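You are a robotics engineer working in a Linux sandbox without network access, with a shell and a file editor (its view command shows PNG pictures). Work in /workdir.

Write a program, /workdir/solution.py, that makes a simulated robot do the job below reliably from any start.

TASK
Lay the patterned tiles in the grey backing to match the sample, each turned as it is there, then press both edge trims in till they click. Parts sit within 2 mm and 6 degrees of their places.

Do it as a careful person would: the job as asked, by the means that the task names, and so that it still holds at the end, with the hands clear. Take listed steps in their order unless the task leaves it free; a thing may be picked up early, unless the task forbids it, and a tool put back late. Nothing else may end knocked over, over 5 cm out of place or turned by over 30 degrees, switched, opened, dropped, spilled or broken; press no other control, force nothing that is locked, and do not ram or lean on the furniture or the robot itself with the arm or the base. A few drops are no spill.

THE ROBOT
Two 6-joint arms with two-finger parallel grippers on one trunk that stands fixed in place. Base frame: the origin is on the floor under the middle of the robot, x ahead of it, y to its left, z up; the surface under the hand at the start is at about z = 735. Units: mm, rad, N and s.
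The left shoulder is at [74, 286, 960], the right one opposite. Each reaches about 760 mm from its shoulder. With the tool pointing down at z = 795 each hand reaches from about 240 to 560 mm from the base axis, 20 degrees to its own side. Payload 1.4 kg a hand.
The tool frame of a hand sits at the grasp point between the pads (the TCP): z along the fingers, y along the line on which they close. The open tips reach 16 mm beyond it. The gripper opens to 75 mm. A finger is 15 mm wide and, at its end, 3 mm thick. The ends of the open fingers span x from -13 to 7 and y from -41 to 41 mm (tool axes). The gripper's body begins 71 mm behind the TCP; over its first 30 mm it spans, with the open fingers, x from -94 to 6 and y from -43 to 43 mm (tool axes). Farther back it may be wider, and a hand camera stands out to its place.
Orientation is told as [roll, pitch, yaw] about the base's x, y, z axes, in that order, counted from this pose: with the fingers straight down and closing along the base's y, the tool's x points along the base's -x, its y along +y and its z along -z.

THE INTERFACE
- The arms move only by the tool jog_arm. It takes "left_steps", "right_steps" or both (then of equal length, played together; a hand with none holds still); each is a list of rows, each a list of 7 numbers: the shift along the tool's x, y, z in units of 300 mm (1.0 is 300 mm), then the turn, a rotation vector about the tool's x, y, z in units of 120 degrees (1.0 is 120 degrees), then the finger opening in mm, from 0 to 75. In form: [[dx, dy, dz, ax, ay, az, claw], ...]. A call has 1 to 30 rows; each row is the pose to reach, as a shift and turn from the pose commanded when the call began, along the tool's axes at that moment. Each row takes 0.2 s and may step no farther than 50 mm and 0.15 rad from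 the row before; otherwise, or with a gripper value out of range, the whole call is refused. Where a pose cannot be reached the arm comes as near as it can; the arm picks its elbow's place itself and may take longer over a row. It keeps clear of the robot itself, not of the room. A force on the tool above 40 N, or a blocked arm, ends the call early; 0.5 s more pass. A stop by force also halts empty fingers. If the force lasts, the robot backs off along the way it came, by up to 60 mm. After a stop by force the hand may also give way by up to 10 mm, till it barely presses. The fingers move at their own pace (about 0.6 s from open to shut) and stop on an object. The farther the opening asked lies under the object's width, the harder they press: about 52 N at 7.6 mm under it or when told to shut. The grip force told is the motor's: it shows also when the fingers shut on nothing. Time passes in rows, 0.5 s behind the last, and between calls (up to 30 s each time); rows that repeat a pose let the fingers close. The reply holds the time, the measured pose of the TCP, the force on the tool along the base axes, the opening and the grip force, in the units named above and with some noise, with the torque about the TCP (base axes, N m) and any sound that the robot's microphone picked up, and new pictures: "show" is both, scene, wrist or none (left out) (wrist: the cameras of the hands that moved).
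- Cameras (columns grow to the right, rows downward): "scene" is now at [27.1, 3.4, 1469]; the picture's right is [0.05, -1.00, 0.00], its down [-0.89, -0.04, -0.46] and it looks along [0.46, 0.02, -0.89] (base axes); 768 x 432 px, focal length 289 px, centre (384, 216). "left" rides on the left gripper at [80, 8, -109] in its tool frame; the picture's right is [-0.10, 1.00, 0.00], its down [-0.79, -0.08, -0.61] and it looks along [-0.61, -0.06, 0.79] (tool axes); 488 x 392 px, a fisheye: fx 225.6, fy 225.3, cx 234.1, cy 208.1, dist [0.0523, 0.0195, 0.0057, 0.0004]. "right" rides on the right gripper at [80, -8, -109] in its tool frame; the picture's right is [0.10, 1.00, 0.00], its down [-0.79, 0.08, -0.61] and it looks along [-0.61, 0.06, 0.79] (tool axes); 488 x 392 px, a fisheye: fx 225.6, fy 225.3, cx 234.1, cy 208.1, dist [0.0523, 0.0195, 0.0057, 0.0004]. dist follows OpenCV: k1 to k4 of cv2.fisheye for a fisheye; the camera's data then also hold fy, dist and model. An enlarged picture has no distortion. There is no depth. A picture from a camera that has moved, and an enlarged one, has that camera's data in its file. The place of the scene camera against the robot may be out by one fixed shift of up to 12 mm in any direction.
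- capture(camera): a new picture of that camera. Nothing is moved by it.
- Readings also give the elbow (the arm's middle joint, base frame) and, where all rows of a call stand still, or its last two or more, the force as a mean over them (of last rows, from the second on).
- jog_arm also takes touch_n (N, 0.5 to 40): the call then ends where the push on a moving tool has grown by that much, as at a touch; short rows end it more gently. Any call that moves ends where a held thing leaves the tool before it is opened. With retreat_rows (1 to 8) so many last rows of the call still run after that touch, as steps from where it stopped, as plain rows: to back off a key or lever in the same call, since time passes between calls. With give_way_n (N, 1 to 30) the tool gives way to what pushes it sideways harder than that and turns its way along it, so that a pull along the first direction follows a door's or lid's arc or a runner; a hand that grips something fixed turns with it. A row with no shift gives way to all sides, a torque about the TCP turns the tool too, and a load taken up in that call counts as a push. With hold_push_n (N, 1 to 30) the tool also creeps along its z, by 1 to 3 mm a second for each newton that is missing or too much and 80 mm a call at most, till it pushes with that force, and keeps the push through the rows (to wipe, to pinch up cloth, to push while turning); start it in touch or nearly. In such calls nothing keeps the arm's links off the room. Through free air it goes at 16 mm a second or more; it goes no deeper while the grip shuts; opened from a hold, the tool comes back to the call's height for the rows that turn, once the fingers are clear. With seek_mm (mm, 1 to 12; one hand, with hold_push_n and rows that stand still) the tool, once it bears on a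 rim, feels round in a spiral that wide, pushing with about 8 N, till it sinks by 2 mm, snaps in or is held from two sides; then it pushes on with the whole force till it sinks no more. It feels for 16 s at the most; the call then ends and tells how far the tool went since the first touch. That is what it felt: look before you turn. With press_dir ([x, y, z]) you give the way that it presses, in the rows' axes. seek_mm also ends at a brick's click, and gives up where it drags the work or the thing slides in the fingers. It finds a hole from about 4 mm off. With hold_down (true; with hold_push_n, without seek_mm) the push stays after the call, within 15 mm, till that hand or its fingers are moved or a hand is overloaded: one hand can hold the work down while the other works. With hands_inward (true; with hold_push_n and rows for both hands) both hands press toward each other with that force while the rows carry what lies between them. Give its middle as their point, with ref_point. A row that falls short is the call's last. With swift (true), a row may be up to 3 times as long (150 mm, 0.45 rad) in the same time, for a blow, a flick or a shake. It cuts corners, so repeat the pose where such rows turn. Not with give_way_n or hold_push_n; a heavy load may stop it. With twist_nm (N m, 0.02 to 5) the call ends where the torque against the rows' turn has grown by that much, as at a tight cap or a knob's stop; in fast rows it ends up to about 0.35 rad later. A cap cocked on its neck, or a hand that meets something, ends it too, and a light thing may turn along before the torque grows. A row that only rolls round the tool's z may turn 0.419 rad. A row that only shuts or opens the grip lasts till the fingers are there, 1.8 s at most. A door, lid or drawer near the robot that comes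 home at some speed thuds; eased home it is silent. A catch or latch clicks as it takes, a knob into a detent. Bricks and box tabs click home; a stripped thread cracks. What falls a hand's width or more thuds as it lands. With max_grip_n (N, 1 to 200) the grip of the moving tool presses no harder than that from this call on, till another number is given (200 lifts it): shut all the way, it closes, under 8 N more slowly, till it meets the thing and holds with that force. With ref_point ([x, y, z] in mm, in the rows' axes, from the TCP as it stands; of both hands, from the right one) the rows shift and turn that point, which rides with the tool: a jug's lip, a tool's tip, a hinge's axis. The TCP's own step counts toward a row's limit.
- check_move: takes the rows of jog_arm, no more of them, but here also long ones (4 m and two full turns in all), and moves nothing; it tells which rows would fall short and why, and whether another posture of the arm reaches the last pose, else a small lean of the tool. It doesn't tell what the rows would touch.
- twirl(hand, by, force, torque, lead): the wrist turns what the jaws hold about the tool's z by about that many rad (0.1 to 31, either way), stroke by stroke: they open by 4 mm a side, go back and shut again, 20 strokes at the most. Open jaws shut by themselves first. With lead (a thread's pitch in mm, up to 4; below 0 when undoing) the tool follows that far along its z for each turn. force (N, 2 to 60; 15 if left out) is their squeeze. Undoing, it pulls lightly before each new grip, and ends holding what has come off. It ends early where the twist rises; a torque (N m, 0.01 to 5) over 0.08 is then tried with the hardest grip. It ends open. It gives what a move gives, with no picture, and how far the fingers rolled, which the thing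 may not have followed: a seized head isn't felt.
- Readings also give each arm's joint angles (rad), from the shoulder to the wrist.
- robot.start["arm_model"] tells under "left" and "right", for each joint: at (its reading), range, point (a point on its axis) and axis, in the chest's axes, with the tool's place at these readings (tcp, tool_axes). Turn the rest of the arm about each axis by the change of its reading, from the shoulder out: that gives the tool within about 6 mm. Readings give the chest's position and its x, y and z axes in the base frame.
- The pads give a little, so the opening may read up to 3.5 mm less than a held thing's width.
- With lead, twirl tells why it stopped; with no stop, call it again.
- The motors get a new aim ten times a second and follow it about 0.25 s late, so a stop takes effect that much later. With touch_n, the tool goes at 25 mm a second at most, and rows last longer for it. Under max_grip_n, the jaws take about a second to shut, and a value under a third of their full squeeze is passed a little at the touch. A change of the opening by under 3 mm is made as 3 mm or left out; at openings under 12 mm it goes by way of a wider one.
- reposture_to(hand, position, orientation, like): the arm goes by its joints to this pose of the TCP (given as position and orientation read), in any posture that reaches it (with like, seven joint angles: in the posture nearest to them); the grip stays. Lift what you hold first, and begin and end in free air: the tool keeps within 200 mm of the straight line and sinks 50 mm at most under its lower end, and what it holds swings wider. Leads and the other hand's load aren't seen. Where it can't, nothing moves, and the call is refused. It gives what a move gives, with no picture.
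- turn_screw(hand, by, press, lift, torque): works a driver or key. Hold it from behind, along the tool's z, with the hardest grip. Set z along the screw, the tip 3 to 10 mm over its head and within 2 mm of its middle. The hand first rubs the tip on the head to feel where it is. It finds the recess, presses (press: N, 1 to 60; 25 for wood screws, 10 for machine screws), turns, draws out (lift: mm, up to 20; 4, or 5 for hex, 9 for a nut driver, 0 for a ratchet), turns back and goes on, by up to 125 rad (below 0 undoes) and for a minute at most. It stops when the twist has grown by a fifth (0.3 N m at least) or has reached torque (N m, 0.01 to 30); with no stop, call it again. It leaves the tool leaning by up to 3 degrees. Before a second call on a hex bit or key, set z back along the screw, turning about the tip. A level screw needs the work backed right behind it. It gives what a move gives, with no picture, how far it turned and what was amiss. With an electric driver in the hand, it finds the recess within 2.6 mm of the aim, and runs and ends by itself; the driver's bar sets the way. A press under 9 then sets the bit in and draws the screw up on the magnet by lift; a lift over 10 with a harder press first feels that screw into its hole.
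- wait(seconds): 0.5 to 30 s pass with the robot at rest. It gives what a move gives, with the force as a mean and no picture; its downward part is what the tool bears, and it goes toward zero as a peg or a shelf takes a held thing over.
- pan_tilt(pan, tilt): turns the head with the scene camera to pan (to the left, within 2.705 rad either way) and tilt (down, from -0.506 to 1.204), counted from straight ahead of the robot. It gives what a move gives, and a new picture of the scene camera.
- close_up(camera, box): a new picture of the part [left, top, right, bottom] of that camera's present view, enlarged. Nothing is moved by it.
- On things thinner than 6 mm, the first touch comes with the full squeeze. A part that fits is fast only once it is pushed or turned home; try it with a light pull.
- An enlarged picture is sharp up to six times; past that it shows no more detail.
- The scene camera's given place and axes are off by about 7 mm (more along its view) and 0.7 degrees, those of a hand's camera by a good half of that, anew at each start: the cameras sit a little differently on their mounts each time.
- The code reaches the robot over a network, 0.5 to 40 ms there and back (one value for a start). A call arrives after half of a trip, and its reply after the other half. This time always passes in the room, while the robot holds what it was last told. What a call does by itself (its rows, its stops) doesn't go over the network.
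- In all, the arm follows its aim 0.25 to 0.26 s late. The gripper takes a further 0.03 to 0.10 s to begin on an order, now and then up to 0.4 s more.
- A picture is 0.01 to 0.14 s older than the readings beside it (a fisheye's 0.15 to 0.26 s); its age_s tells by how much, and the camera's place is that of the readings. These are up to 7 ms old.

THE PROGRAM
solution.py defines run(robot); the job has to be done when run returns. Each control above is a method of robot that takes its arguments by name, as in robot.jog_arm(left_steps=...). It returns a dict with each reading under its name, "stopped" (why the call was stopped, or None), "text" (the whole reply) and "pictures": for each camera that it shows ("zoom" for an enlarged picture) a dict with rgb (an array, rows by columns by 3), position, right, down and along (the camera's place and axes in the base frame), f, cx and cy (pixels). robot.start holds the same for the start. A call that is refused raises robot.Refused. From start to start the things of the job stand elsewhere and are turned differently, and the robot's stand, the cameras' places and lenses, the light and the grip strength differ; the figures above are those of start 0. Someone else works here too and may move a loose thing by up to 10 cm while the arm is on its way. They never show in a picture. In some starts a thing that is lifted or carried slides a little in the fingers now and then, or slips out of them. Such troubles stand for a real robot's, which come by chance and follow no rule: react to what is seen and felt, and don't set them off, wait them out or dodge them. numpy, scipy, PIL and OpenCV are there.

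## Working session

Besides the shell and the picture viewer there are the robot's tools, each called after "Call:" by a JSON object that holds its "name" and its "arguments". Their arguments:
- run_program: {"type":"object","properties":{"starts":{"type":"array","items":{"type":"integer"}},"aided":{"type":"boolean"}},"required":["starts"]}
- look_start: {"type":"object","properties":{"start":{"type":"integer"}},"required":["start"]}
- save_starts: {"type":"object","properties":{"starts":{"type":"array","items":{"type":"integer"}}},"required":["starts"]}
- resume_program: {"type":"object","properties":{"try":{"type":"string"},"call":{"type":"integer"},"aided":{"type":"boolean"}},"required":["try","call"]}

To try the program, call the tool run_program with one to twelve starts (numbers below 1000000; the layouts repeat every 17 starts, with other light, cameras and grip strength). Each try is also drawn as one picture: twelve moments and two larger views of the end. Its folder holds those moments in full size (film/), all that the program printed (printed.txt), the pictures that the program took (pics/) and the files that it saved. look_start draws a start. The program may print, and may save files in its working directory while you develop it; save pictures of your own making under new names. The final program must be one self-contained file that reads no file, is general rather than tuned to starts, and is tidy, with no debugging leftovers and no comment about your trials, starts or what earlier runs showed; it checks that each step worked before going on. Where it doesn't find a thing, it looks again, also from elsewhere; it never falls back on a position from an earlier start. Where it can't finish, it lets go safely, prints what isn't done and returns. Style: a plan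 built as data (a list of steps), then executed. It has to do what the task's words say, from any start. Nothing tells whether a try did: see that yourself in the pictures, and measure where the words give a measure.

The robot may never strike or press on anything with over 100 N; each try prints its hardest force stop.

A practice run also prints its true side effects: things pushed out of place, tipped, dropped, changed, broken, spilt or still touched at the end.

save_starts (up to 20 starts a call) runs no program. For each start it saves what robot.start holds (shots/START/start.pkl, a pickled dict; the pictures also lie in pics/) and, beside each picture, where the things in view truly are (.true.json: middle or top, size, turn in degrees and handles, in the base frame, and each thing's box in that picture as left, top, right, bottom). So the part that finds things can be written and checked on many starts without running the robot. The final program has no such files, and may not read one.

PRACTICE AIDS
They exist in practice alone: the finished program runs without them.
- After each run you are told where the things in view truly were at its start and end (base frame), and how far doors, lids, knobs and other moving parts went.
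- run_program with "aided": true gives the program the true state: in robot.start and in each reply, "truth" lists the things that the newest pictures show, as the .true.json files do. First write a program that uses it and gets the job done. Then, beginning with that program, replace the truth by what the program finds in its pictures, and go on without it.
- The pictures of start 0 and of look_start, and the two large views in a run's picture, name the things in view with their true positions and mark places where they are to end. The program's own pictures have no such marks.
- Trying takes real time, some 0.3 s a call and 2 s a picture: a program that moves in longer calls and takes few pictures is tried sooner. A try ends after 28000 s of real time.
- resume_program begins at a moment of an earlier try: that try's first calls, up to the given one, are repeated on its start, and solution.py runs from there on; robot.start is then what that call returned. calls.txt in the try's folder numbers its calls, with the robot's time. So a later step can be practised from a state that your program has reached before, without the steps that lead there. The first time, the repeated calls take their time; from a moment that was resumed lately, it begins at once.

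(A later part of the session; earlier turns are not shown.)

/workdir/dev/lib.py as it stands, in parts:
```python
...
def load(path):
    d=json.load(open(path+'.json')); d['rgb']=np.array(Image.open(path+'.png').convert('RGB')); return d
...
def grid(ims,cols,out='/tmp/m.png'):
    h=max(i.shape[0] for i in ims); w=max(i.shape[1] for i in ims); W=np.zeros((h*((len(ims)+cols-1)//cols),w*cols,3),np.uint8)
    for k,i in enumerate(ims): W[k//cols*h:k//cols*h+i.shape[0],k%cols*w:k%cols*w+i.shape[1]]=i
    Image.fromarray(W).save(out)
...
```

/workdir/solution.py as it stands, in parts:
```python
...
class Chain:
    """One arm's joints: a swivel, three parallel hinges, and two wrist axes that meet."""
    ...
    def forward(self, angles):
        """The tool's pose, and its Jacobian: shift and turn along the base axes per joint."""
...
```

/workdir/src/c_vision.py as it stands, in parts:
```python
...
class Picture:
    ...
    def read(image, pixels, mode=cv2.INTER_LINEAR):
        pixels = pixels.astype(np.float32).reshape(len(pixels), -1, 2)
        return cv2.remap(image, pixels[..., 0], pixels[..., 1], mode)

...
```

Call:
{"name": "run_program", "arguments": {"starts": [11], "aided": true}}

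```text
start 11: the program ran to its end; ended at 89 s after 70 calls; force stops 0; side effects: none; picture: runs/010_start11/film.png
truly, at the start (base frame, mm): yellow patterned tile middle [385.0, -200.0, 759.0], turned 87.0 degrees; blue patterned tile middle [295.0, 250.0, 759.0], turned -93.0 degrees; green patterned tile middle [340.0, 340.0, 759.0], turned 177.0 degrees; blue patterned tile middle [340.0, -290.0, 759.0], turned -177.0 degrees; yellow patterned tile middle [385.0, 250.0, 759.0], turned -90.0 degrees; blue patterned tile middle [295.0, -200.0, 759.0], turned 3.0 degrees; yellow patterned tile middle [430.0, -290.0, 759.0], turned -93.0 degrees; green patterned tile middle [475.0, -200.0, 759.0], turned -180.0 degrees; yellow patterned tile middle [475.0, 250.0, 759.0], turned 93.0 degrees; blue patterned tile middle [430.0, 340.0, 759.0], turned 90.0 degrees; aluminium edge trim middle [495.0, 25.0, 757.0], turned -90.0 degrees; aluminium edge trim middle [540.0, 25.0, 757.0], turned -90.0 degrees; grey tile backing middle [365.0, 25.0, 758.0], turned -90.0 degrees; tiling kit board middle [465.0, 25.0, 745.0], turned -90.0 degrees; finished border sample middle [660.0, 25.0, 830.0], turned -90.0 degrees; orange work t-shirt middle [360.0, -604.0, 776.0], its own corners (two of the hem, then the upper outer ends) [[224.0, -560.0, 737.0], [360.0, -586.0, 736.0], [274.0, -681.0, 738.0], [290.0, -525.0, 736.0]], the middle of its top edge [499.0, -613.0, 744.0], 13% lying open
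truly, at the end (base frame, mm): yellow patterned tile middle [385.0, -200.0, 759.0], turned 87.0 degrees; blue patterned tile middle [295.0, 250.0, 759.0], turned -93.0 degrees; green patterned tile middle [340.0, 340.0, 759.0], turned 177.0 degrees; blue patterned tile middle [340.0, -290.0, 759.0], turned -177.0 degrees; yellow patterned tile middle [385.0, 250.0, 759.0], turned -90.0 degrees; blue patterned tile middle [295.0, -200.0, 759.0], turned 3.0 degrees; yellow patterned tile middle [430.0, -290.0, 759.0], turned -93.0 degrees; green patterned tile middle [475.0, -200.0, 759.0], turned 180.0 degrees; yellow patterned tile middle [475.0, 250.0, 759.0], turned 93.0 degrees; blue patterned tile middle [430.0, 340.0, 759.0], turned 90.0 degrees; aluminium edge trim middle [424.0, 25.0, 772.0], turned -90.0 degrees; aluminium edge trim middle [540.0, 25.0, 757.0], turned -90.0 degrees; tiling kit board middle [465.0, 25.0, 745.0], turned -90.0 degrees; grey tile backing middle [365.0, 25.0, 758.0], turned -90.0 degrees; finished border sample middle [660.0, 25.0, 830.0], turned -90.0 degrees; orange work t-shirt middle [360.0, -604.0, 776.0], its own corners (two of the hem, then the upper outer ends) [[224.0, -560.0, 737.0], [360.0, -586.0, 736.0], [274.0, -681.0, 738.0], [290.0, -525.0, 736.0]], the middle of its top edge [499.0, -613.0, 744.0], 13% lying open
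left fingers True [  79.5     7.79 -105.54]
 cal 0.96 [ 1.49 -2.61 -0.17 -0.15 -0.04  0.03]
 cal 0.99 [-3.41 -3.12  1.39 -0.41 -0.25  0.04]
 cal 0.95 [-2.56  1.8  -0.77 -0.27  0.2  -0.11]
kit 0.98 [ 0.97 -1.2  -0.39 -0.08  0.16  0.08]
kit 0.86 [-0.87 -1.97  0.03 -0.05  0.15 -0.02]
trim 0.66 73 [129.81  -0.06   3.06   0.01   0.    -0.1 ]
gap 9.8 57.0 [ 1.2 -0.9  0.1]
shut 0.69 34 [129.82  -0.05   3.02   0.     0.    -0.19] [-0.64 -0.53  1.33  0.16 -0.08 -0.13]
None 9.8 [ 0.5  0.6 -0.4] [0.02, -0.07, -0.03]
held 0.96 [-0.75 -0.74  1.36  0.48 -0.08 -0.29]
over 0.96 [ 1.45 -1.78 17.13  0.13 -0.21  0.04]
over 0.96 [-0.43 -1.62  1.02 -0.07 -0.12 -0.26]
over 0.95 [-0.47 -1.35 -0.53  0.02  0.13 -0.01]
over 0.95 [-0.02  0.18  0.6  -0.01  0.03  0.02]
None [-0.1 -0.6 -0.6] [0.03, 0.01, 0.0] []
down 0.95 [ 2.29 -1.44 -0.   -0.4  -0.61 -0.01]
None [-0.2 -0.3  2.1] [0.16, 0.03, 0.0] []
down 0.94 [ 1.49 -0.79 -2.41 -0.29 -0.44 -0.01]
time_s: 85.0
left_position: [424.7, 65.5, 791.8]
left_orientation: [0.016, -0.101, -1.499]
left_contact_force: [0.7, -0.2, 8.7]
left_mean force: [-1.61, 0.02, 8.65]
left_wrist_torque: [0.05, 0.06, -0.02]
left_finger_gap: 9.8
left_finger_force: 56.7
left_joint angles: [0.623, 0.82, 0.0, 1.417, 0.827, 1.503, -0.874]
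left_elbow: [233.2, 175.9, 1139.9]
right_position: [230.7, -420.0, 999.4]
right_orientation: [-0.002, -0.002, 0.0]
right_contact_force: [0.6, -0.1, 0.2]
right_mean force: [0.19, 0.05, -0.21]
right_wrist_torque: [-0.01, -0.02, 0.01]
right_finger_gap: 75.0
right_finger_force: 0.0
right_joint angles: [-0.51, -0.099, 0.0, 1.843, 1.396, 1.571, -0.508]
right_elbow: [54.9, -296.9, 1223.0]
left joints allow a turn about the tool's z of: [1.047, -2.967]
the left tool went since the first touch: [0.0, 0.0, -0.1]
chest position: [-0.1, 0.0, 960.0]
chest axes: [[1.0, 0.0, 0.0002], [0.0, 1.0, 0.0], [-0.0002, 0.0, 1.0]]
head pan, tilt: [0.016, 1.087]
seek 0.95 [ 1.57 -0.95 -3.63 -0.   -1.47  0.1 ]
```

```bash
cd /workdir; ls -la dev; ls runs/006_start11 runs/008_start11 runs/007_start11; head -50 runs/006_start11/printed.txt; sed -n '/^def run/,$p' runs/006_start11/solution.py
```

```text
total 124
drwxr-xr-x 2 agent agent 4096 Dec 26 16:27 .
drwxr-xr-x 9 agent agent 4096 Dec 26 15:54 ..
-rw-r--r-- 1 agent agent  555 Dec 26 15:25 an1.py
-rw-r--r-- 1 agent agent 1236 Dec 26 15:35 arm0.py
-rw-r--r-- 1 agent agent 1286 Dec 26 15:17 base.py
-rwxr-xr-x 1 agent agent  113 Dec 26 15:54 build.sh
-rw-r--r-- 1 agent agent 2322 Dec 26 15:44 c1.py
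-rw-r--r-- 1 agent agent 1363 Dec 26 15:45 c2.py
-rw-r--r-- 1 agent agent 1179 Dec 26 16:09 common.py
-rw-r--r-- 1 agent agent  854 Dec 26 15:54 e1.py
-rw-r--r-- 1 agent agent  964 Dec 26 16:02 e2.py
-rw-r--r-- 1 agent agent 3715 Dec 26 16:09 e3.py
-rw-r--r-- 1 agent agent 3282 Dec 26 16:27 e4.py
-rw-r--r-- 1 agent agent  564 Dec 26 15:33 f1.py
-rw-r--r-- 1 agent agent  271 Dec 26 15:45 f2.py
-rw-r--r-- 1 agent agent  907 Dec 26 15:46 f3.py
-rw-r--r-- 1 agent agent 2679 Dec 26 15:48 f4.py
-rw-r--r-- 1 agent agent 1031 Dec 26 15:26 g1.py
-rw-r--r-- 1 agent agent 4422 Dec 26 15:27 g2.py
-rw-r--r-- 1 agent agent  979 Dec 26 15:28 g3.py
-rw-r--r-- 1 agent agent  881 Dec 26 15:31 g4.py
-rw-r--r-- 1 agent agent 1243 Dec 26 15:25 kin.py
-rw-r--r-- 1 agent agent 1973 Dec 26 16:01 lib.py
-rw-r--r-- 1 agent agent  693 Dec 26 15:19 mont.py
-rw-r--r-- 1 agent agent  937 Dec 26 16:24 r1.py
-rw-r--r-- 1 agent agent 1429 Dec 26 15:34 t1.py
-rw-r--r-- 1 agent agent  393 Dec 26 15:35 t2.py
-rw-r--r-- 1 agent agent 1427 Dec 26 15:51 t3.py
-rw-r--r-- 1 agent agent 1973 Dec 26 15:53 t4.py
-rw-r--r-- 1 agent agent 1195 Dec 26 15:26 vis0.py
runs/006_start11:
calls.txt
film
film.png
log.pkl
pics
printed.txt
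solution.py

runs/007_start11:
H.pkl
calls.txt
film
film.png
log.pkl
pics
printed.txt
solution.py

runs/008_start11:
H.pkl
calls.txt
film
film.png
pics
printed.txt
solution.py
left fingers True [  79.58    7.87 -105.5 ]
 cal 0.97 [ 1.11 -1.77  0.39 -0.04  0.09  0.06]
 cal 1.00 [-4.1  -3.03  1.71 -0.21 -0.36 -0.07]
Traceback (most recent call last):
  File "solution.py", line 679, in run
    A={n:Arm(robot,n) for n in('left','right')}; park(A['right']); a=A['left']; setup(a)
                                                                                ~~~~~^^^
  File "solution.py", line 674, in setup
    a.move(T,30); p=keep(a,a.look(),'cal'); f=fit_backing(p,inv(a.eye))
    ~~~~~~^^^^^^
  File "solution.py", line 598, in move
    return self.send(self.route(goal, pace) + [goal] * rest, opening, **options)
           ~~~~~~~~~^^^^^^^^^^^^^^^^^^^^^^^^^^^^^^^^^^^^^^^^^^^^^^^^^^^^^^^^^^^^
  File "solution.py", line 574, in send
    reply = self.robot.jog_arm(**{self.side + "_steps": rows}, **options)
Refused: row 6 steps farther than a row can; nothing moved
def run(robot):
  try:
    A={n:Arm(robot,n) for n in('left','right')}; park(A['right']); a=A['left']; setup(a)
    for T in(hand(0,20,200,0,-50),hand(60,20,180,0,-60),hand(0,20,260,0,-40)):
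        print('room',a.room(T))
        if a.room(T)>0: a.move(T,30); keep(a,a.look(),'sample'); keep(a,a.look([110,10,360,200]),'samplez')
    a.move(hand(0,150,120),30)
    for x,y in((20,225),(-25,315),(-70,225)):
        a.move(hand(x,y,40)); keep(a,a.look(),'tile'); keep(a,a.look(TIPS_BOX),'tilez')
    H=[]
    for T in(hand(-27,100,60,0),hand(27,-54,60,60)):
        a.move(T); q0=a.solve(T)
        seq=list(np.arange(0,30,2))+list(np.arange(30,-10,-2))+list(np.arange(-10,20,1))
        for d in seq:
            a.send([q0+d*1e-3]); H.append((d,(a.angles-q0)*1e3))
    pickle.dump(H,open('H.pkl','wb'))
  finally: pickle.dump(LOG,open('log.pkl','wb'))
```

```bash
cd /workdir; cat > /tmp/v.py <<'E'
exec(open('/workdir/dev/lib.py').read())
L=pickle.load(open('runs/010_start11/log.pkl','rb'))
print([(i,l[0],l[5]['rgb'].shape) for i,l in enumerate(L)])
def g(tag,n=0): 
    im=[l for l in L if l[0]==tag][n][5]['rgb']; return cv2.resize(im,(610,int(610*im.shape[0]/im.shape[1])),interpolation=cv2.INTER_AREA)
grid([g('hover'),g('hoverend'),g('shutmid'),g('held'),g('heldend'),g('overend'),g('down',1),g('downend',1),g('after')],3)
E
python3 /tmp/v.py
```

```text
[(0, 'cal', (392, 488, 3)), (1, 'cal', (392, 488, 3)), (2, 'cal', (392, 488, 3)), (3, 'high', (392, 488, 3)), (4, 'hover', (392, 488, 3)), (5, 'hoverend', (488, 488, 3)), (6, 'low', (392, 488, 3)), (7, 'shut', (392, 488, 3)), (8, 'shutend', (488, 488, 3)), (9, 'shutmid', (488, 488, 3)), (10, 'held', (392, 488, 3)), (11, 'heldend', (488, 488, 3)), (12, 'heldmid', (488, 488, 3)), (13, 'over', (392, 488, 3)), (14, 'over', (392, 488, 3)), (15, 'over', (392, 488, 3)), (16, 'over', (392, 488, 3)), (17, 'overend', (488, 488, 3)), (18, 'overmid', (488, 488, 3)), (19, 'down', (392, 488, 3)), (20, 'downend', (488, 488, 3)), (21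, 'down', (392, 488, 3)), (22, 'downend', (488, 488, 3)), (23, 'seek', (392, 488, 3)), (24, 'seekend', (488, 488, 3)), (25, 'after', (392, 488, 3))]
```

View /tmp/m.png

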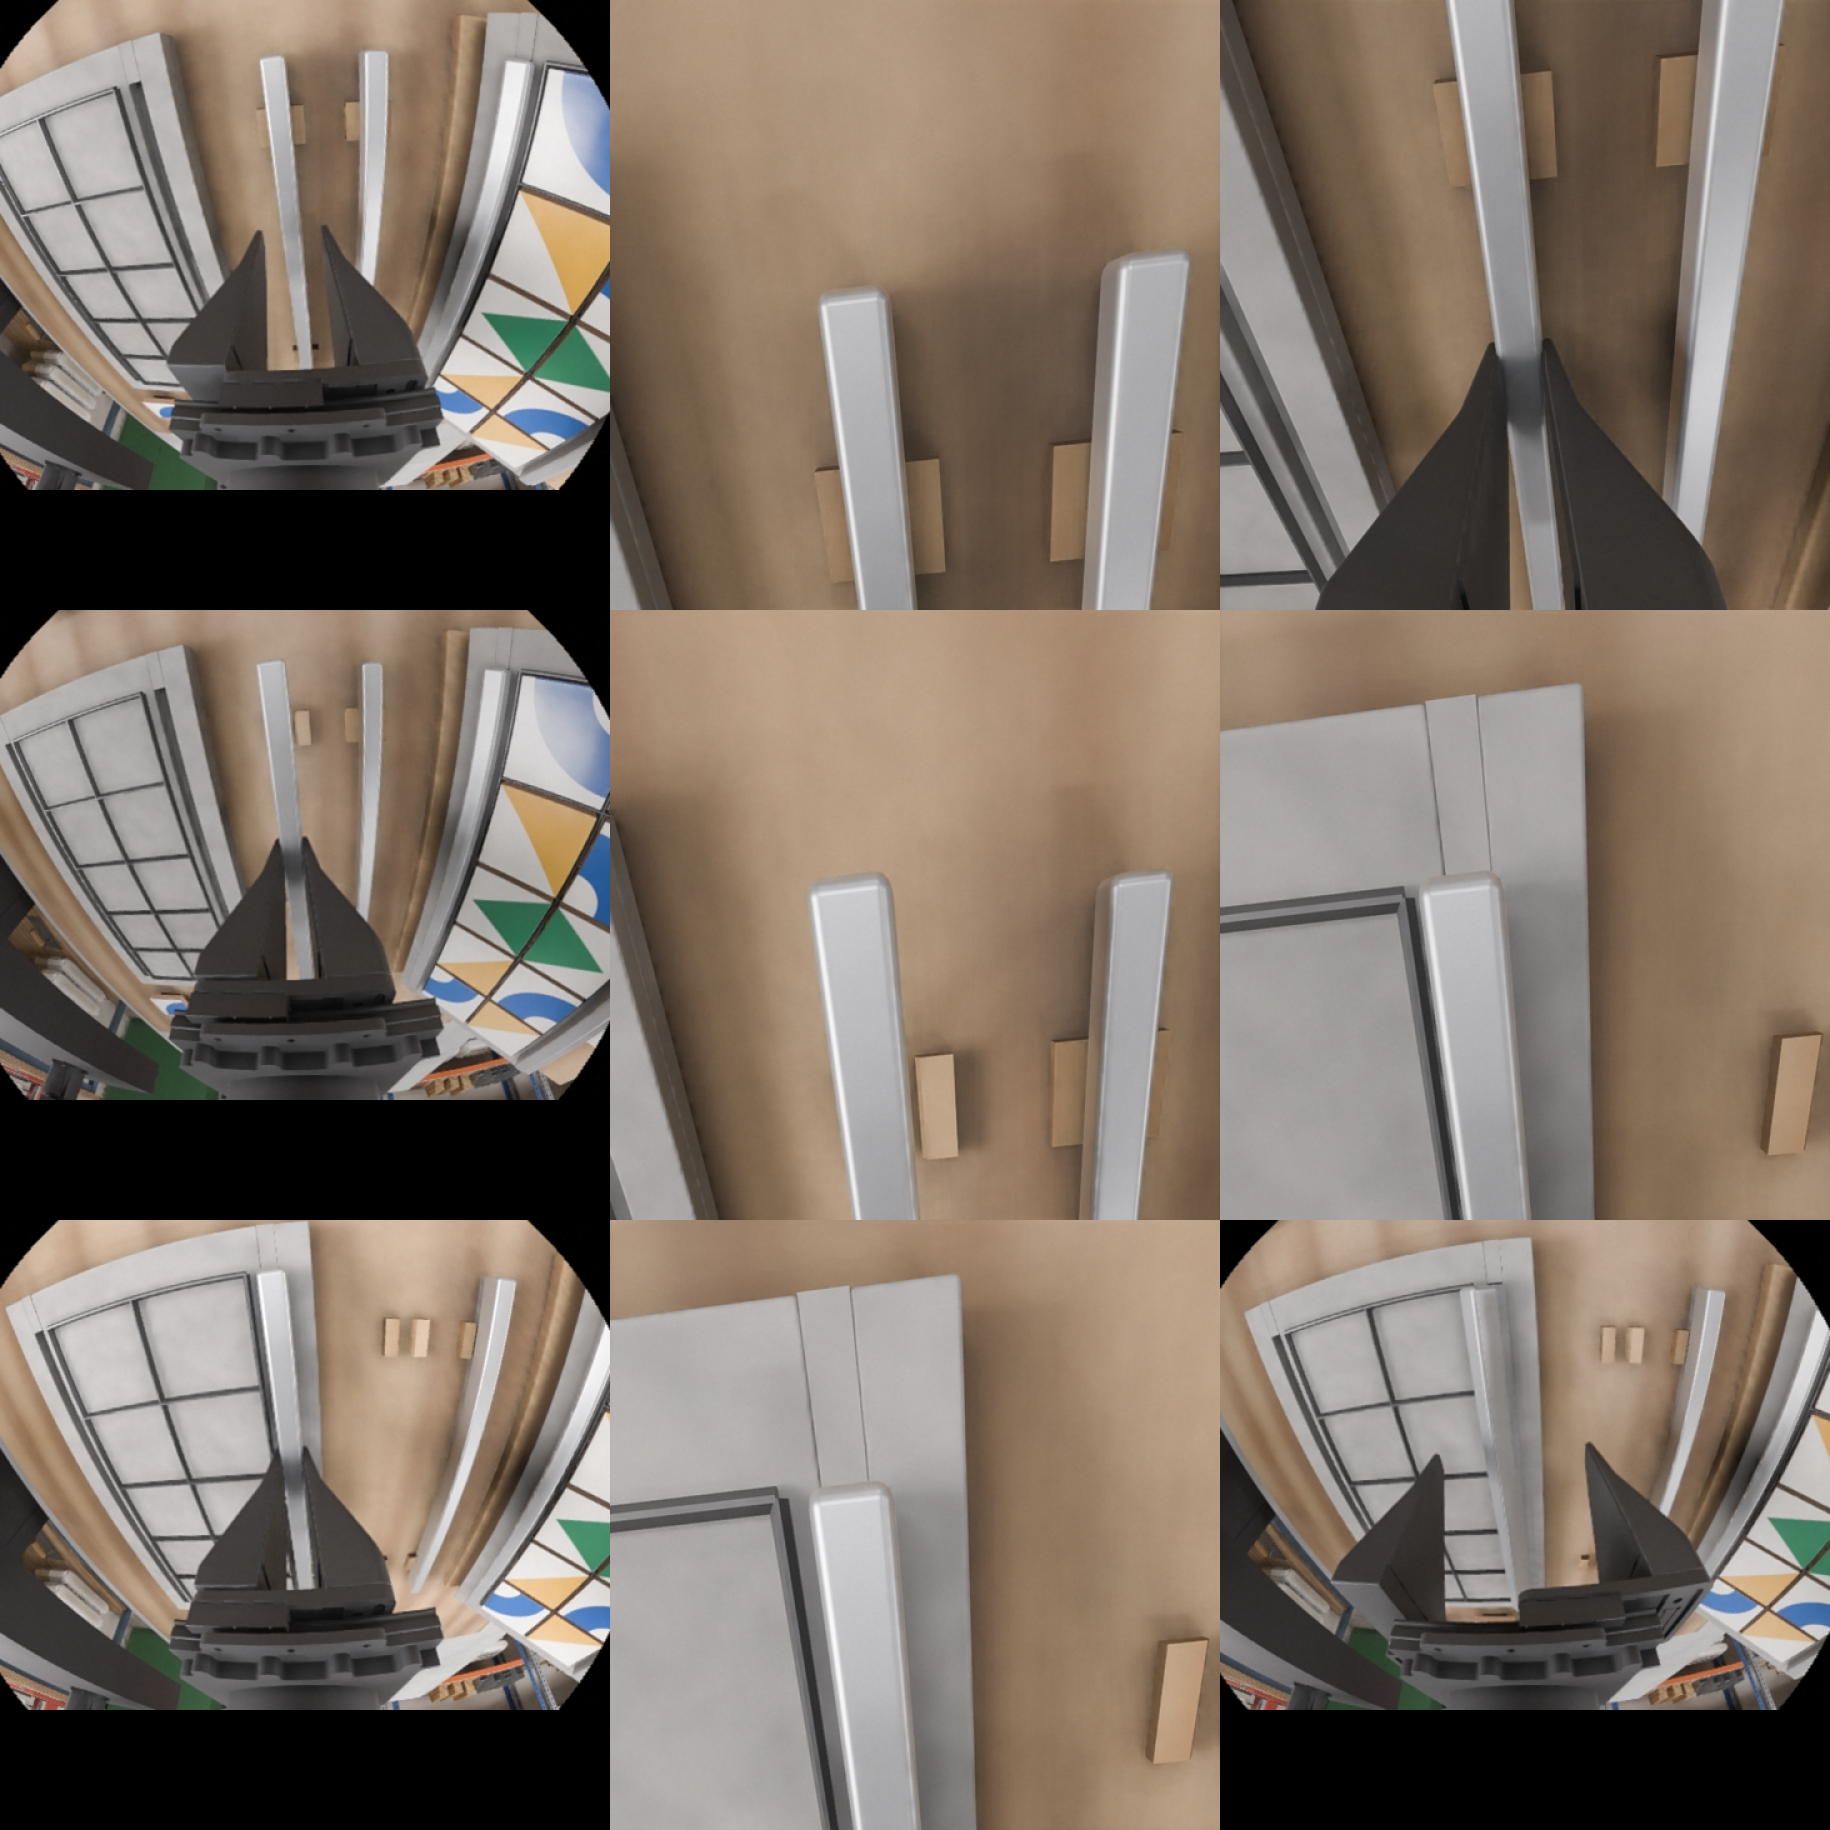

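```bash
cd /workdir; sed -n '/^def run/,$p' runs/007_start11/solution.py | tail -12; sed -n '/^def run/,$p' runs/008_start11/solution.py; cat runs/008_start11/printed.txt | head -60; python3 - <<'E'
import pickle,numpy as np
np.set_printoptions(precision=1,suppress=True,linewidth=200)
for r in('007_start11','007_start1'):
  H=pickle.load(open(f'runs/{r}/H.pkl','rb')); print(r,len(H))
  for h in H[:66:2]: print(*h)
E
```

```text
        if a.room(T)>0: a.move(T,30); keep(a,a.look(),'sample'); keep(a,a.look([110,10,360,200]),'samplez')
    a.move(hand(0,150,120),30)
    for x,y in((20,225),(-25,315),(-70,225)):
        a.move(hand(x,y,40)); keep(a,a.look(),'tile'); keep(a,a.look(TIPS_BOX),'tilez')
    H=[]
    for T in(hand(-27,100,60,0),hand(27,-54,60,60)):
        a.move(T); q0=a.solve(T)
        seq=list(np.arange(0,30,2))+list(np.arange(30,-10,-2))+list(np.arange(-10,20,1))
        for d in seq:
            a.send([q0+d*1e-3]); H.append((d,(a.angles-q0)*1e3))
    pickle.dump(H,open('H.pkl','wb'))
  finally: pickle.dump(LOG,open('log.pkl','wb'))
def run(robot):
  H=[]
  try:
    A={n:Arm(robot,n) for n in('left','right')}; park(A['right']); a=A['left']; setup(a)
    def rec(tag,d,rep,pic=False):
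        T=None
        if pic:
            p=a.look([100,60,370,280]); f=fit_backing(p,inv(a.eye)); T=inv(a.mount@f.frame)
        H.append((tag,d,q0,a.angles,np.array(rep['left_joint angles'])[MOVING_JOINTS],np.array(rep['left_position']),a.tool,T,a.force))
    T=hand(27,0,45,30); a.move(T); q0=a.solve(T)
    for k in range(8): r=robot.wait(seconds=.5); a.note(r); rec('wait',0,r,k%2)
    for k in range(10): a.send([q0]); rec('hold',0,a.reply,k%2)
    for k in range(6): a.send([q0]*5); rec('hold5',0,a.reply,k%2)
    for k in range(6): a.grip((50,60)[k%2]); rec('grip',0,a.reply,True)
    for i,d in enumerate(list(np.arange(0,30,2))+list(np.arange(30,-10,-2))+list(np.arange(-10,20,1))):
        a.send([q0+d*1e-3]); rec('ramp',d,a.reply,i%4==0)
  finally: pickle.dump((robot.start,H),open('H.pkl','wb'))
left fingers True [  79.5     7.8  -105.53]
 cal 0.96 [ 1.22 -2.46 -0.07 -0.14 -0.    0.09]
 cal 1.00 [-4.04 -2.99  1.89 -0.35 -0.39  0.01]
 cal 0.96 [-2.51  1.5  -0.82 -0.22  0.23 -0.17]
007_start11 130
0 [ -9.8 -17.5  16.3  25.6   1.9  -8.2]
4 [ -5.2 -13.2  17.8  27.    4.5  -5.7]
8 [-0.9 -9.7 18.1 32.4  8.3 -3.6]
12 [ 4.1 -1.  20.9 45.  12.   3. ]
16 [ 6.3  0.6 23.1 43.9 12.6  5.1]
20 [12.1  2.3 32.2 46.1 18.5  8.5]
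24 [18.4  6.5 36.9 54.3 25.1 14.2]
28 [19.8  6.  46.4 49.7 24.6 15.5]
28 [20.7 11.8 43.3 56.7 28.8 18.1]
24 [20.6 11.2 40.4 54.9 29.8 18.2]
20 [14.9 10.2 35.5 51.  25.6 15.8]
16 [11.9 10.9 31.8 50.1 21.1 12.9]
12 [ 5.9  6.8 24.2 44.  17.2  9.4]
8 [ 0.7  5.7 20.6 42.2 12.1  4.5]
4 [-1.3 -6.  17.6 32.6  8.4  0.9]
0 [-4.9 -5.1 11.1 33.1  9.3 -2.6]
-4 [-9.7 -9.5  8.9 30.3  3.3 -5.2]
-8 [-13.5 -16.3   7.5  19.7  -4.  -13.6]
-9 [-14.5 -16.8   1.9  22.3  -4.3 -14.6]
-7 [-14.  -17.5   5.8  19.1  -4.2 -14.1]
-5 [-12.1 -18.2  10.2  17.9  -3.5 -12.3]
-3 [-11.4 -17.3  10.1  21.9  -1.6 -13.6]
-1 [ -9.  -16.1  10.3  27.2   0.2 -11.3]
1 [ -7.9 -12.7  14.5  28.    0.9 -10.3]
3 [ -6.  -14.7  18.   26.4   1.   -8.3]
5 [ -3.9 -12.9  20.1  28.5   3.3  -6.4]
7 [ -4.1 -11.4  20.2  30.5   3.4  -6.6]
9 [-0.8 -9.6 22.5 33.1 11.  -3.6]
11 [ 0.1 -6.4 27.4 34.7  9.7 -2.8]
13 [ 0.6 -6.9 29.7 34.7 10.9 -2.4]
15 [ 2.8 -3.8 32.3 38.5 11.  -2.3]
17 [ 6.8 -0.6 35.  40.2 17.9  1.4]
19 [ 6.3 -0.1 35.1 41.3 16.8  0.8]
007_start1 130
0 [-0.6  3.1  2.6 -7.4  3.2  3.4]
4 [ 0.5  6.8  0.9 -2.1  3.2  4.6]
8 [4.5 8.9 6.1 2.1 9.3 9.8]
12 [ 9.9 15.4 11.4 12.1 15.2 14.4]
16 [12.6 17.  13.5 12.2 14.  15. ]
20 [16.7 21.7 15.9 15.1 18.3 19.2]
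24 [23.7 27.1 18.7 21.5 26.1 29.4]
28 [26.1 36.3 20.2 28.  29.9 31.8]
28 [26.3 35.7 21.6 29.  29.3 30.9]
24 [25.3 34.8 21.6 20.8 30.2 31. ]
20 [22.3 35.1 16.4 22.1 29.3 30. ]
16 [19.7 32.8 14.7 17.5 25.8 27.4]
12 [17.1 25.5  7.5 12.5 18.4 22.7]
8 [12.4 25.2  6.9 11.8 13.7 19.8]
4 [ 9.4 20.5 -0.8  6.3 14.  16.8]
0 [ 4.3 12.5 -0.8 -1.9  9.5 13.5]
-4 [-1.7 10.  -4.8 -4.2  4.8 11.3]
-8 [ -4.7   8.1 -11.3  -6.7   0.3   0.2]
-9 [ -8.1   2.6 -11.  -13.2  -3.7  -1.4]
-7 [ -7.9   1.2  -9.2 -12.7  -4.1  -3.2]
-5 [ -4.3   1.9  -7.  -14.1   0.9   0.4]
-3 [-4.1  4.5 -7.  -9.9 -1.1 -0.3]
-1 [-2.1  3.8 -5.3 -5.6 -0.5  0.8]
1 [-0.4  4.1  1.3 -5.3  2.6  1.6]
3 [ 4.3  6.   2.8 -4.3  5.9 11.4]
5 [ 3.4  7.4  3.7 -2.7  4.7 11.6]
7 [ 4.1 11.1  1.9  5.1  9.1 13.4]
9 [ 4.8 15.7  3.5  9.7  6.8 14.1]
11 [ 9.2 14.3  5.6  6.6 11.8 18.5]
13 [ 9.4 16.2  8.3  9.3 11.6 18.8]
15 [15.5 19.1 13.4 11.8 17.8 23. ]
17 [16.5 19.9 14.6 12.4 15.9 24. ]
19 [19.7 20.3 18.2 13.2 20.7 27.3]
```

```bash
cd /workdir; sed -n '/    def send/,/    def route/p' runs/008_start11/solution.py; cat > /tmp/v.py <<'E'
exec(open('/workdir/dev/lib.py').read())
np.set_printoptions(precision=1,suppress=True,linewidth=200)
st,H=pickle.load(open('runs/008_start11/H.pkl','rb'))
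C=Chain(st,'left')
T0=None
for tag,d,q0,q,qr,pos,tool,T,F in H:
    if T0 is None and T is not None: T0=T; t0=tool
    cmd=C.forward(q0+d*1e-3)[0][:3,3]
    print(tag,d,(qr-q0)*1e3-d,pos-cmd,'' if T is None else (T-T0-(tool-t0))[:3,3],F)
E
python3 /tmp/v.py
```

```text
    def send(self, stations, opening=None, **options):
        """Run the arm through these joint angles, a row each.  Tells why it ended early, if it did."""
        self.opening = self.opening if opening is None else float(opening)
        frames, last = [], self.command
        for angles in stations:
            frame = self.chain.forward(angles)[0]
            step = untwist(inv(last) @ frame)
            count = int(max(norm(step[:3]) / 45, norm(step[3:]) / 0.14)) + 1
            frames += [between(last, frame, (k + 1) / count) for k in range(count)]
            last = frame
        for first in range(0, len(frames), 30):
            batch = frames[first:first + 30]
            rows = [(untwist(inv(self.command) @ frame) / ROW_UNITS).tolist() + [self.opening] for frame in batch]
            reply = self.robot.jog_arm(**{self.side + "_steps": rows}, **options)
            self.note(reply)
            self.command, self.reply = batch[-1], reply
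            if reply["stopped"] or "out of reach" in reply["text"]:
                self.command = self.read
                return reply["stopped"] or "out of reach"
        return None

    def route(self, goal, pace):
wait 0 [ -3.8 -26.1  46.   13.7   1.4   1.5] [-10.9   9.3   0.3]  [-1.6  0.1 -0.9]
wait 0 [ -3.8 -26.1  46.   13.7   1.4   1.5] [-10.9   9.3   0.3] [0. 0. 0.] [-0.8 -0.1  0.7]
wait 0 [ -3.8 -26.1  46.   13.7   1.4   1.5] [-10.8   9.2   0.3]  [-1.7  0.   0.5]
wait 0 [ -3.8 -26.1  44.   13.7   1.4   1.5] [-10.8   9.2   0.3] [-0.1  0.2 -0.1] [-1.  -0.2 -0.2]
wait 0 [ -3.8 -26.1  44.   13.7   1.4   1.5] [-10.8   9.2   0.3]  [-1.2  1.2  0.4]
wait 0 [ -3.8 -26.1  44.   13.7   1.4   1.5] [-10.7   9.2   0.3] [-0.1  0.2 -0.1] [-1.4  0.5 -0.6]
wait 0 [ -3.8 -26.1  44.   13.7   1.4   1.5] [-10.7   9.2   0.3]  [-1.2 -0.3 -0.1]
wait 0 [ -3.8 -26.1  44.   13.7   1.4   1.5] [-10.7   9.2   0.3] [-0.1  0.2 -0.1] [-1.9  0.   0.7]
hold 0 [ -3.8 -26.1  44.   13.7   1.4   1.5] [-10.7   9.2   0.3]  [-0.5  0.2  0.4]
hold 0 [ -3.8 -26.1  44.   13.7   1.4   1.5] [-10.6   9.2   0.3] [-0.1  0.2 -0.1] [-0.9  0.5  0.2]
hold 0 [ -3.8 -26.1  44.   13.7   1.4   1.5] [-10.6   9.2   0.3]  [-0.7  1.4  0.4]
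hold 0 [ -3.8 -26.1  44.   13.7   1.4   1.5] [-10.6   9.2   0.3] [-0.   0.2 -0.1] [-1.4  1.2  0.5]
hold 0 [ -3.8 -26.1  44.   13.7   1.4   1.5] [-10.6   9.2   0.3]  [-0.7  0.7  0.2]
hold 0 [ -3.8 -26.1  44.   13.7   1.4   1.5] [-10.6   9.2   0.3] [-0.   0.2 -0.1] [-0.7  1.1  0.5]
hold 0 [ -3.8 -26.1  44.   13.7   1.4   1.5] [-10.6   9.2   0.3]  [-1.4  0.6  1.1]
hold 0 [ -3.8 -26.1  44.   13.7   1.4   1.5] [-10.5   9.2   0.3] [-0.   0.2 -0.1] [-1.   0.6  0.4]
hold 0 [ -3.8 -26.1  44.   13.7   1.4   1.5] [-10.5   9.2   0.3]  [-1.5  0.1  0.1]
hold 0 [ -3.8 -26.1  44.   13.7   1.4   1.5] [-10.5   9.2   0.3] [ 0.   0.3 -0.1] [-0.4  0.2 -0.1]
hold5 0 [ -3.8 -26.1  44.   13.7   1.4   1.5] [-10.5   9.2   0.3]  [-1.1  0.9 -0.1]
hold5 0 [ -3.8 -24.1  44.   13.7   1.4   1.5] [-10.4   9.2   0.2] [0.  0.3 0.1] [-1.1  0.8  0.2]
hold5 0 [ -3.8 -24.1  44.   13.7   1.4   1.5] [-10.4   9.2   0.2]  [-1.9 -0.4  0.5]
hold5 0 [ -3.8 -24.1  44.   13.7   1.4   1.5] [-10.4   9.2   0.2] [0.1 0.3 0.1] [-0.9  0.1 -0.5]
hold5 0 [ -3.8 -24.1  44.   13.7   1.4   1.5] [-10.4   9.2   0.2]  [-0.5  0.3  0. ]
hold5 0 [ -3.8 -24.1  44.   13.7   1.4   1.5] [-10.5   9.6   0.3] [0.2 0.1 0.1] [-2.  -0.1  0.5]
grip 0 [ -3.8 -24.1  44.   11.7   1.4   1.5] [-10.1   9.2   0.2] [0.3 0.1 0.1] [ 0.1  1.1 -0.7]
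grip 0 [ -3.8 -24.1  46.    6.7   1.4   1.5] [-9.9  9.2 -0.3] [0.1 0.2 0.2] [ 0.2 -0.3 -0.7]
grip 0 [ -5.8 -24.1  46.    9.7  -0.6   1.5] [-10.5   9.5  -0.2] [ 0.1 -0.1  0.1] [-0.9 -0.2  0.3]
grip 0 [ -3.8 -24.1  46.    9.7  -0.6   1.5] [-10.5   9.2  -0.2] [0.4 0.3 0.1] [ 0.  -1.   1.6]
grip 0 [ -5.8 -24.1  46.    7.7  -0.6   1.5] [-10.4   9.4  -0.3] [-0.1  0.2  0.1] [ 0.  -0.6  0.2]
grip 0 [ -5.8 -24.1  46.    7.7  -0.6   1.5] [-10.3   9.5  -0.4] [-0.1  0.1  0.1] [ 1.1 -0.5  0.5]
ramp 0 [ -5.8 -24.1  46.    7.7  -0.6   1.5] [-10.3   9.5  -0.4] [-0.1  0.2  0.1] [ 0.4 -0.9  0.1]
ramp 2 [ -5.8 -26.1  44.   12.7  -2.6  -0.5] [-10.4   9.4   0.6]  [-0.3  0.6  0.1]
ramp 4 [ -7.8 -24.1  42.   12.7  -4.6  -2.5] [-9.8  9.7  0.7]  [-3.2  2.3  0.1]
ramp 6 [ -7.8 -26.1  47.    5.7  -6.6  -4.5] [-9.4  9.4  1.1]  [ 0.9 -1.  -0.2]
ramp 8 [ -8.8 -27.1  45.    8.7  -4.6  -6.5] [-8.9  9.6  1.2] [ 1.4  1.1 -0.3] [0.  0.2 0.1]
ramp 10 [ -6.8 -22.1  37.   13.7   0.4  -3.5] [-9.1  9.4  0.9]  [ 1.  -0.3 -0.5]
ramp 12 [ -6.8 -24.1  39.    8.7  -3.6  -5.5] [-8.4  9.   1.5]  [ 3.7 -1.7 -0.1]
ramp 14 [ -8.8 -24.1  40.    9.7  -5.6  -7.5] [-8.3  9.9  1.4]  [-0.7  0.2  1. ]
ramp 16 [ -7.8 -21.1  38.   12.7  -0.6  -7.5] [-8.9 10.1  0.5] [2.5 0.7 0.5] [-0.8  1.4  0.2]
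ramp 18 [ -7.8 -25.1  42.    7.7  -2.6  -6.5] [-8.7  9.1  1.3]  [ 2.9 -1.3  0.1]
ramp 20 [ -9.8 -25.1  41.    7.7  -6.6 -10.5] [-8.3  9.6  1.5]  [-0.2  0.7  0.3]
ramp 22 [ -6.8 -25.1  39.    8.7  -1.6  -6.5] [-8.6  9.4  1.7]  [ 1.2 -0.2  0.9]
ramp 24 [-10.8 -24.1  43.   13.7  -4.6  -8.5] [-9.8 11.   1.3] [ 2.3 -0.5  0. ] [-4.2  2.1  1.1]
ramp 26 [ -8.8 -27.1  42.    9.7  -1.6  -9.5] [-8.5  9.9  2.4]  [ 2.7 -1.1  0. ]
ramp 28 [ -7.8 -26.1  40.    7.7  -5.6  -9.5] [-8.2  9.   2.5]  [ 0.  -0.6  1.4]
ramp 30 [ -7.8 -24.1  42.   11.7  -2.6  -9.5] [-9.   9.7  2. ]  [0.3 0.4 0.6]
ramp 28 [ -7.8 -22.1  44.    9.7  -1.6  -2.5] [-9.8 10.   0.6] [ 1.4  0.6 -0.3] [ 1.9  0.7 -0.3]
ramp 26 [ -5.8 -20.1  42.   15.7   1.4  -0.5] [-11.1  10.4  -0.3]  [-1.8  1.1  0.3]
ramp 24 [ -4.8 -18.1  44.    8.7   2.4  -0.5] [-10.5   9.9  -1.5]  [ 1.5 -0.8  0.5]
ramp 22 [ -2.8 -16.1  43.   15.7   5.4   1.5] [-11.5  10.7  -2. ]  [-1.   1.3  0. ]
ramp 20 [ -2.8 -14.1  43.   12.7   7.4   3.5] [-11.8  11.   -3.4] [ 0.8 -0.8 -0.3] [-2.3 -0.1 -0.5]
ramp 18 [ -2.8 -16.1  45.    7.7   2.4   4.5] [-11.2  10.   -3.3]  [ 2.6 -2.8 -0.8]
ramp 16 [ -2.8 -12.1  44.   14.7   4.4   4.5] [-12.4  10.6  -4. ]  [ 0.   0.7 -0.8]
ramp 14 [ -3.8 -12.1  42.   11.7   3.4   2.5] [-11.4  10.5  -4.1]  [ 1.5 -0.8  0.3]
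ramp 12 [  0.2 -10.1  37.   16.7   5.4   4.5] [-11.6   9.2  -3.5] [ 0.6  1.1 -1. ] [ 3.5 -2.2 -0.4]
ramp 10 [ -1.8 -11.1  39.   17.7   7.4   5.5] [-12.    9.9  -3.8]  [ 0.7  0.4 -0.1]
ramp 8 [ -2.8 -11.1  41.   13.7   4.4   3.5] [-11.5   9.8  -4. ]  [ 1.2 -0.5 -0.4]
ramp 6 [ -4.8 -13.1  41.   10.7   0.4   2.5] [-11.2   9.8  -4. ]  [ 3.8 -2.6 -0.7]
ramp 4 [ -2.8 -11.1  43.   16.7   4.4   4.5] [-12.7  10.3  -4.8] [ 0.8  0.5 -0.5] [-2.   1.1  0.5]
ramp 2 [ -7.8 -12.1  37.   14.7  -0.6   0.5] [-10.   10.1  -2.6]  [ 4.1 -2.2 -1.3]
ramp 0 [ -5.8 -12.1  41.   14.7   3.4  -2.5] [-11.3  10.7  -3.8]  [-2.   1.4 -0.3]
ramp -2 [ -3.8 -10.1  41.   15.7   5.4  -0.5] [-12.3  11.   -5. ]  [-0.6 -0.7  0.3]
ramp -4 [ -3.8 -10.1  39.   15.7   2.4  -0.5] [-12.5  10.2  -5. ] [-0.1  0.5 -0.7] [-0.2  0.1 -2. ]
ramp -6 [ -2.8 -11.1  41.   15.7   4.4   1.5] [-12.3  10.2  -4.9]  [ 0.7 -1.1 -0.6]
ramp -8 [-2.8 -9.1 42.  17.7  4.4  2.5] [-13.1  10.9  -6.2]  [-0.7 -0.1 -1. ]
ramp -10 [ -2.8 -12.1  44.   10.7   4.4   4.5] [-11.9   9.8  -5.6]  [-1.3 -0.4 -1.1]
ramp -9 [ -3.8 -13.1  44.    8.7   3.4   1.5] [-10.6   9.8  -4.5] [-0.3  0.4 -0.4] [-2.4  0.7  0.3]
ramp -8 [ -4.8 -14.1  43.   10.7   4.4   0.5] [-11.   10.1  -3.7]  [-0.4 -0.6 -0.7]
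ramp -7 [ -5.8 -15.1  42.    9.7   1.4  -0.5] [-10.1   9.8  -3. ]  [-0.8 -0.7 -0.1]
ramp -6 [ -4.8 -16.1  41.    8.7   2.4  -1.5] [-9.6  9.4 -2.4]  [ 0.8 -0.5  1.4]
ramp -5 [ -5.8 -17.1  44.    5.7   1.4  -0.5] [-9.6  9.2 -2.4] [0.8 0.8 0.4] [ 1.7 -1.5  0.5]
ramp -4 [ -6.8 -18.1  48.    1.7  -1.6  -1.5] [-10.1   9.7  -3.1]  [ 1.7 -1.1  0. ]
ramp -3 [ -7.8 -19.1  47.    3.7  -2.6  -2.5] [-9.9 10.2 -2.4]  [-0.5 -0.9  0.7]
ramp -2 [ -5.8 -20.1  46.    4.7   1.4  -2.5] [-10.2   9.7  -2.3]  [-3.3  2.2  0.8]
ramp -1 [ -6.8 -21.1  45.    1.7   0.4  -3.5] [-9.1  9.4 -1.4] [ 0.8  2.  -0.1] [ 2.2 -1.3  0.6]
ramp 0 [ -7.8 -20.1  42.   13.7  -0.6  -4.5] [-10.3  10.4  -0.8]  [-0.7  0.5 -0.6]
ramp 1 [ -8.8 -23.1  41.   10.7  -1.6  -5.5] [-9.3  9.8  0.2]  [ 2.2 -1.7 -0.8]
ramp 2 [ -7.8 -22.1  45.    5.7  -2.6  -4.5] [-9.2  9.6 -0.2]  [-0.1 -0.4  0.5]
ramp 3 [-10.8 -22.1  44.    8.7  -3.6  -5.5] [-9.4 10.5 -0.5] [1.7 0.9 0.4] [-0.9  0.1  0.6]
ramp 4 [ -9.8 -23.1  43.    7.7  -4.6  -6.5] [-8.7 10.1 -0.1]  [-1.2  0.8  1. ]
ramp 5 [-10.8 -24.1  42.    4.7  -5.6  -7.5] [-8.2  9.6  0.5]  [ 0.4 -0.5  0.3]
ramp 6 [ -9.8 -23.1  43.    5.7  -4.6  -4.5] [-8.3  9.4  0.4]  [ 2.7 -2.2  0.2]
ramp 7 [-10.8 -24.1  42.    4.7  -3.6  -5.5] [-7.9  9.8  0.5] [1.2 1.4 0.1] [0.9 0.2 0.3]
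ramp 8 [-11.8 -25.1  43.    5.7  -6.6  -6.5] [-8.3 10.   0.7]  [-0.5  0.   0.4]
ramp 9 [-10.8 -24.1  44.    2.7  -7.6  -7.5] [-7.7  9.6  1.1]  [-0.2  0.2  0.2]
ramp 10 [ -8.8 -22.1  43.    8.7  -1.6  -5.5] [-8.8 10.3 -0.4]  [-1.   1.4 -0.9]
ramp 11 [ -7.8 -23.1  42.    7.7  -2.6  -4.5] [-8.2  9.3  0.5] [ 1.7  1.6 -0.2] [-0.1 -0.9  0.4]
ramp 12 [ -8.8 -24.1  42.    4.7  -3.6  -7.5] [-8.2  9.7  0.3]  [ 0.5  0.9 -0.1]
ramp 13 [ -9.8 -21.1  41.    5.7  -4.6  -8.5] [-8.4  9.9  0.2]  [-0.7  0.3  0.4]
ramp 14 [-10.8 -24.1  42.    4.7  -5.6  -7.5] [-7.3  9.6  1.1]  [ 1.8 -0.7  0.2]
ramp 15 [ -6.8 -20.1  45.    8.7  -1.6  -5.5] [-10.   10.5  -1.1] [3.2 0.6 0.9] [-2.2  2.   0.8]
ramp 16 [ -7.8 -23.1  44.    5.7  -2.6  -7.5] [-9.  10.  -0.4]  [0.2 0.4 1.5]
ramp 17 [ -8.8 -22.1  46.    1.7  -3.6  -7.5] [-8.6  9.9 -0.5]  [ 0.7 -0.4  0. ]
ramp 18 [ -9.8 -21.1  43.    9.7  -4.6  -8.5] [-9.7 10.4 -0.6]  [-3.2  2.3  0.2]
ramp 19 [ -8.8 -20.1  42.    6.7  -5.6  -9.5] [-9.1  9.5 -0.5] [ 1.6  1.4 -0.4] [ 0.1 -0.2  0.3]
```

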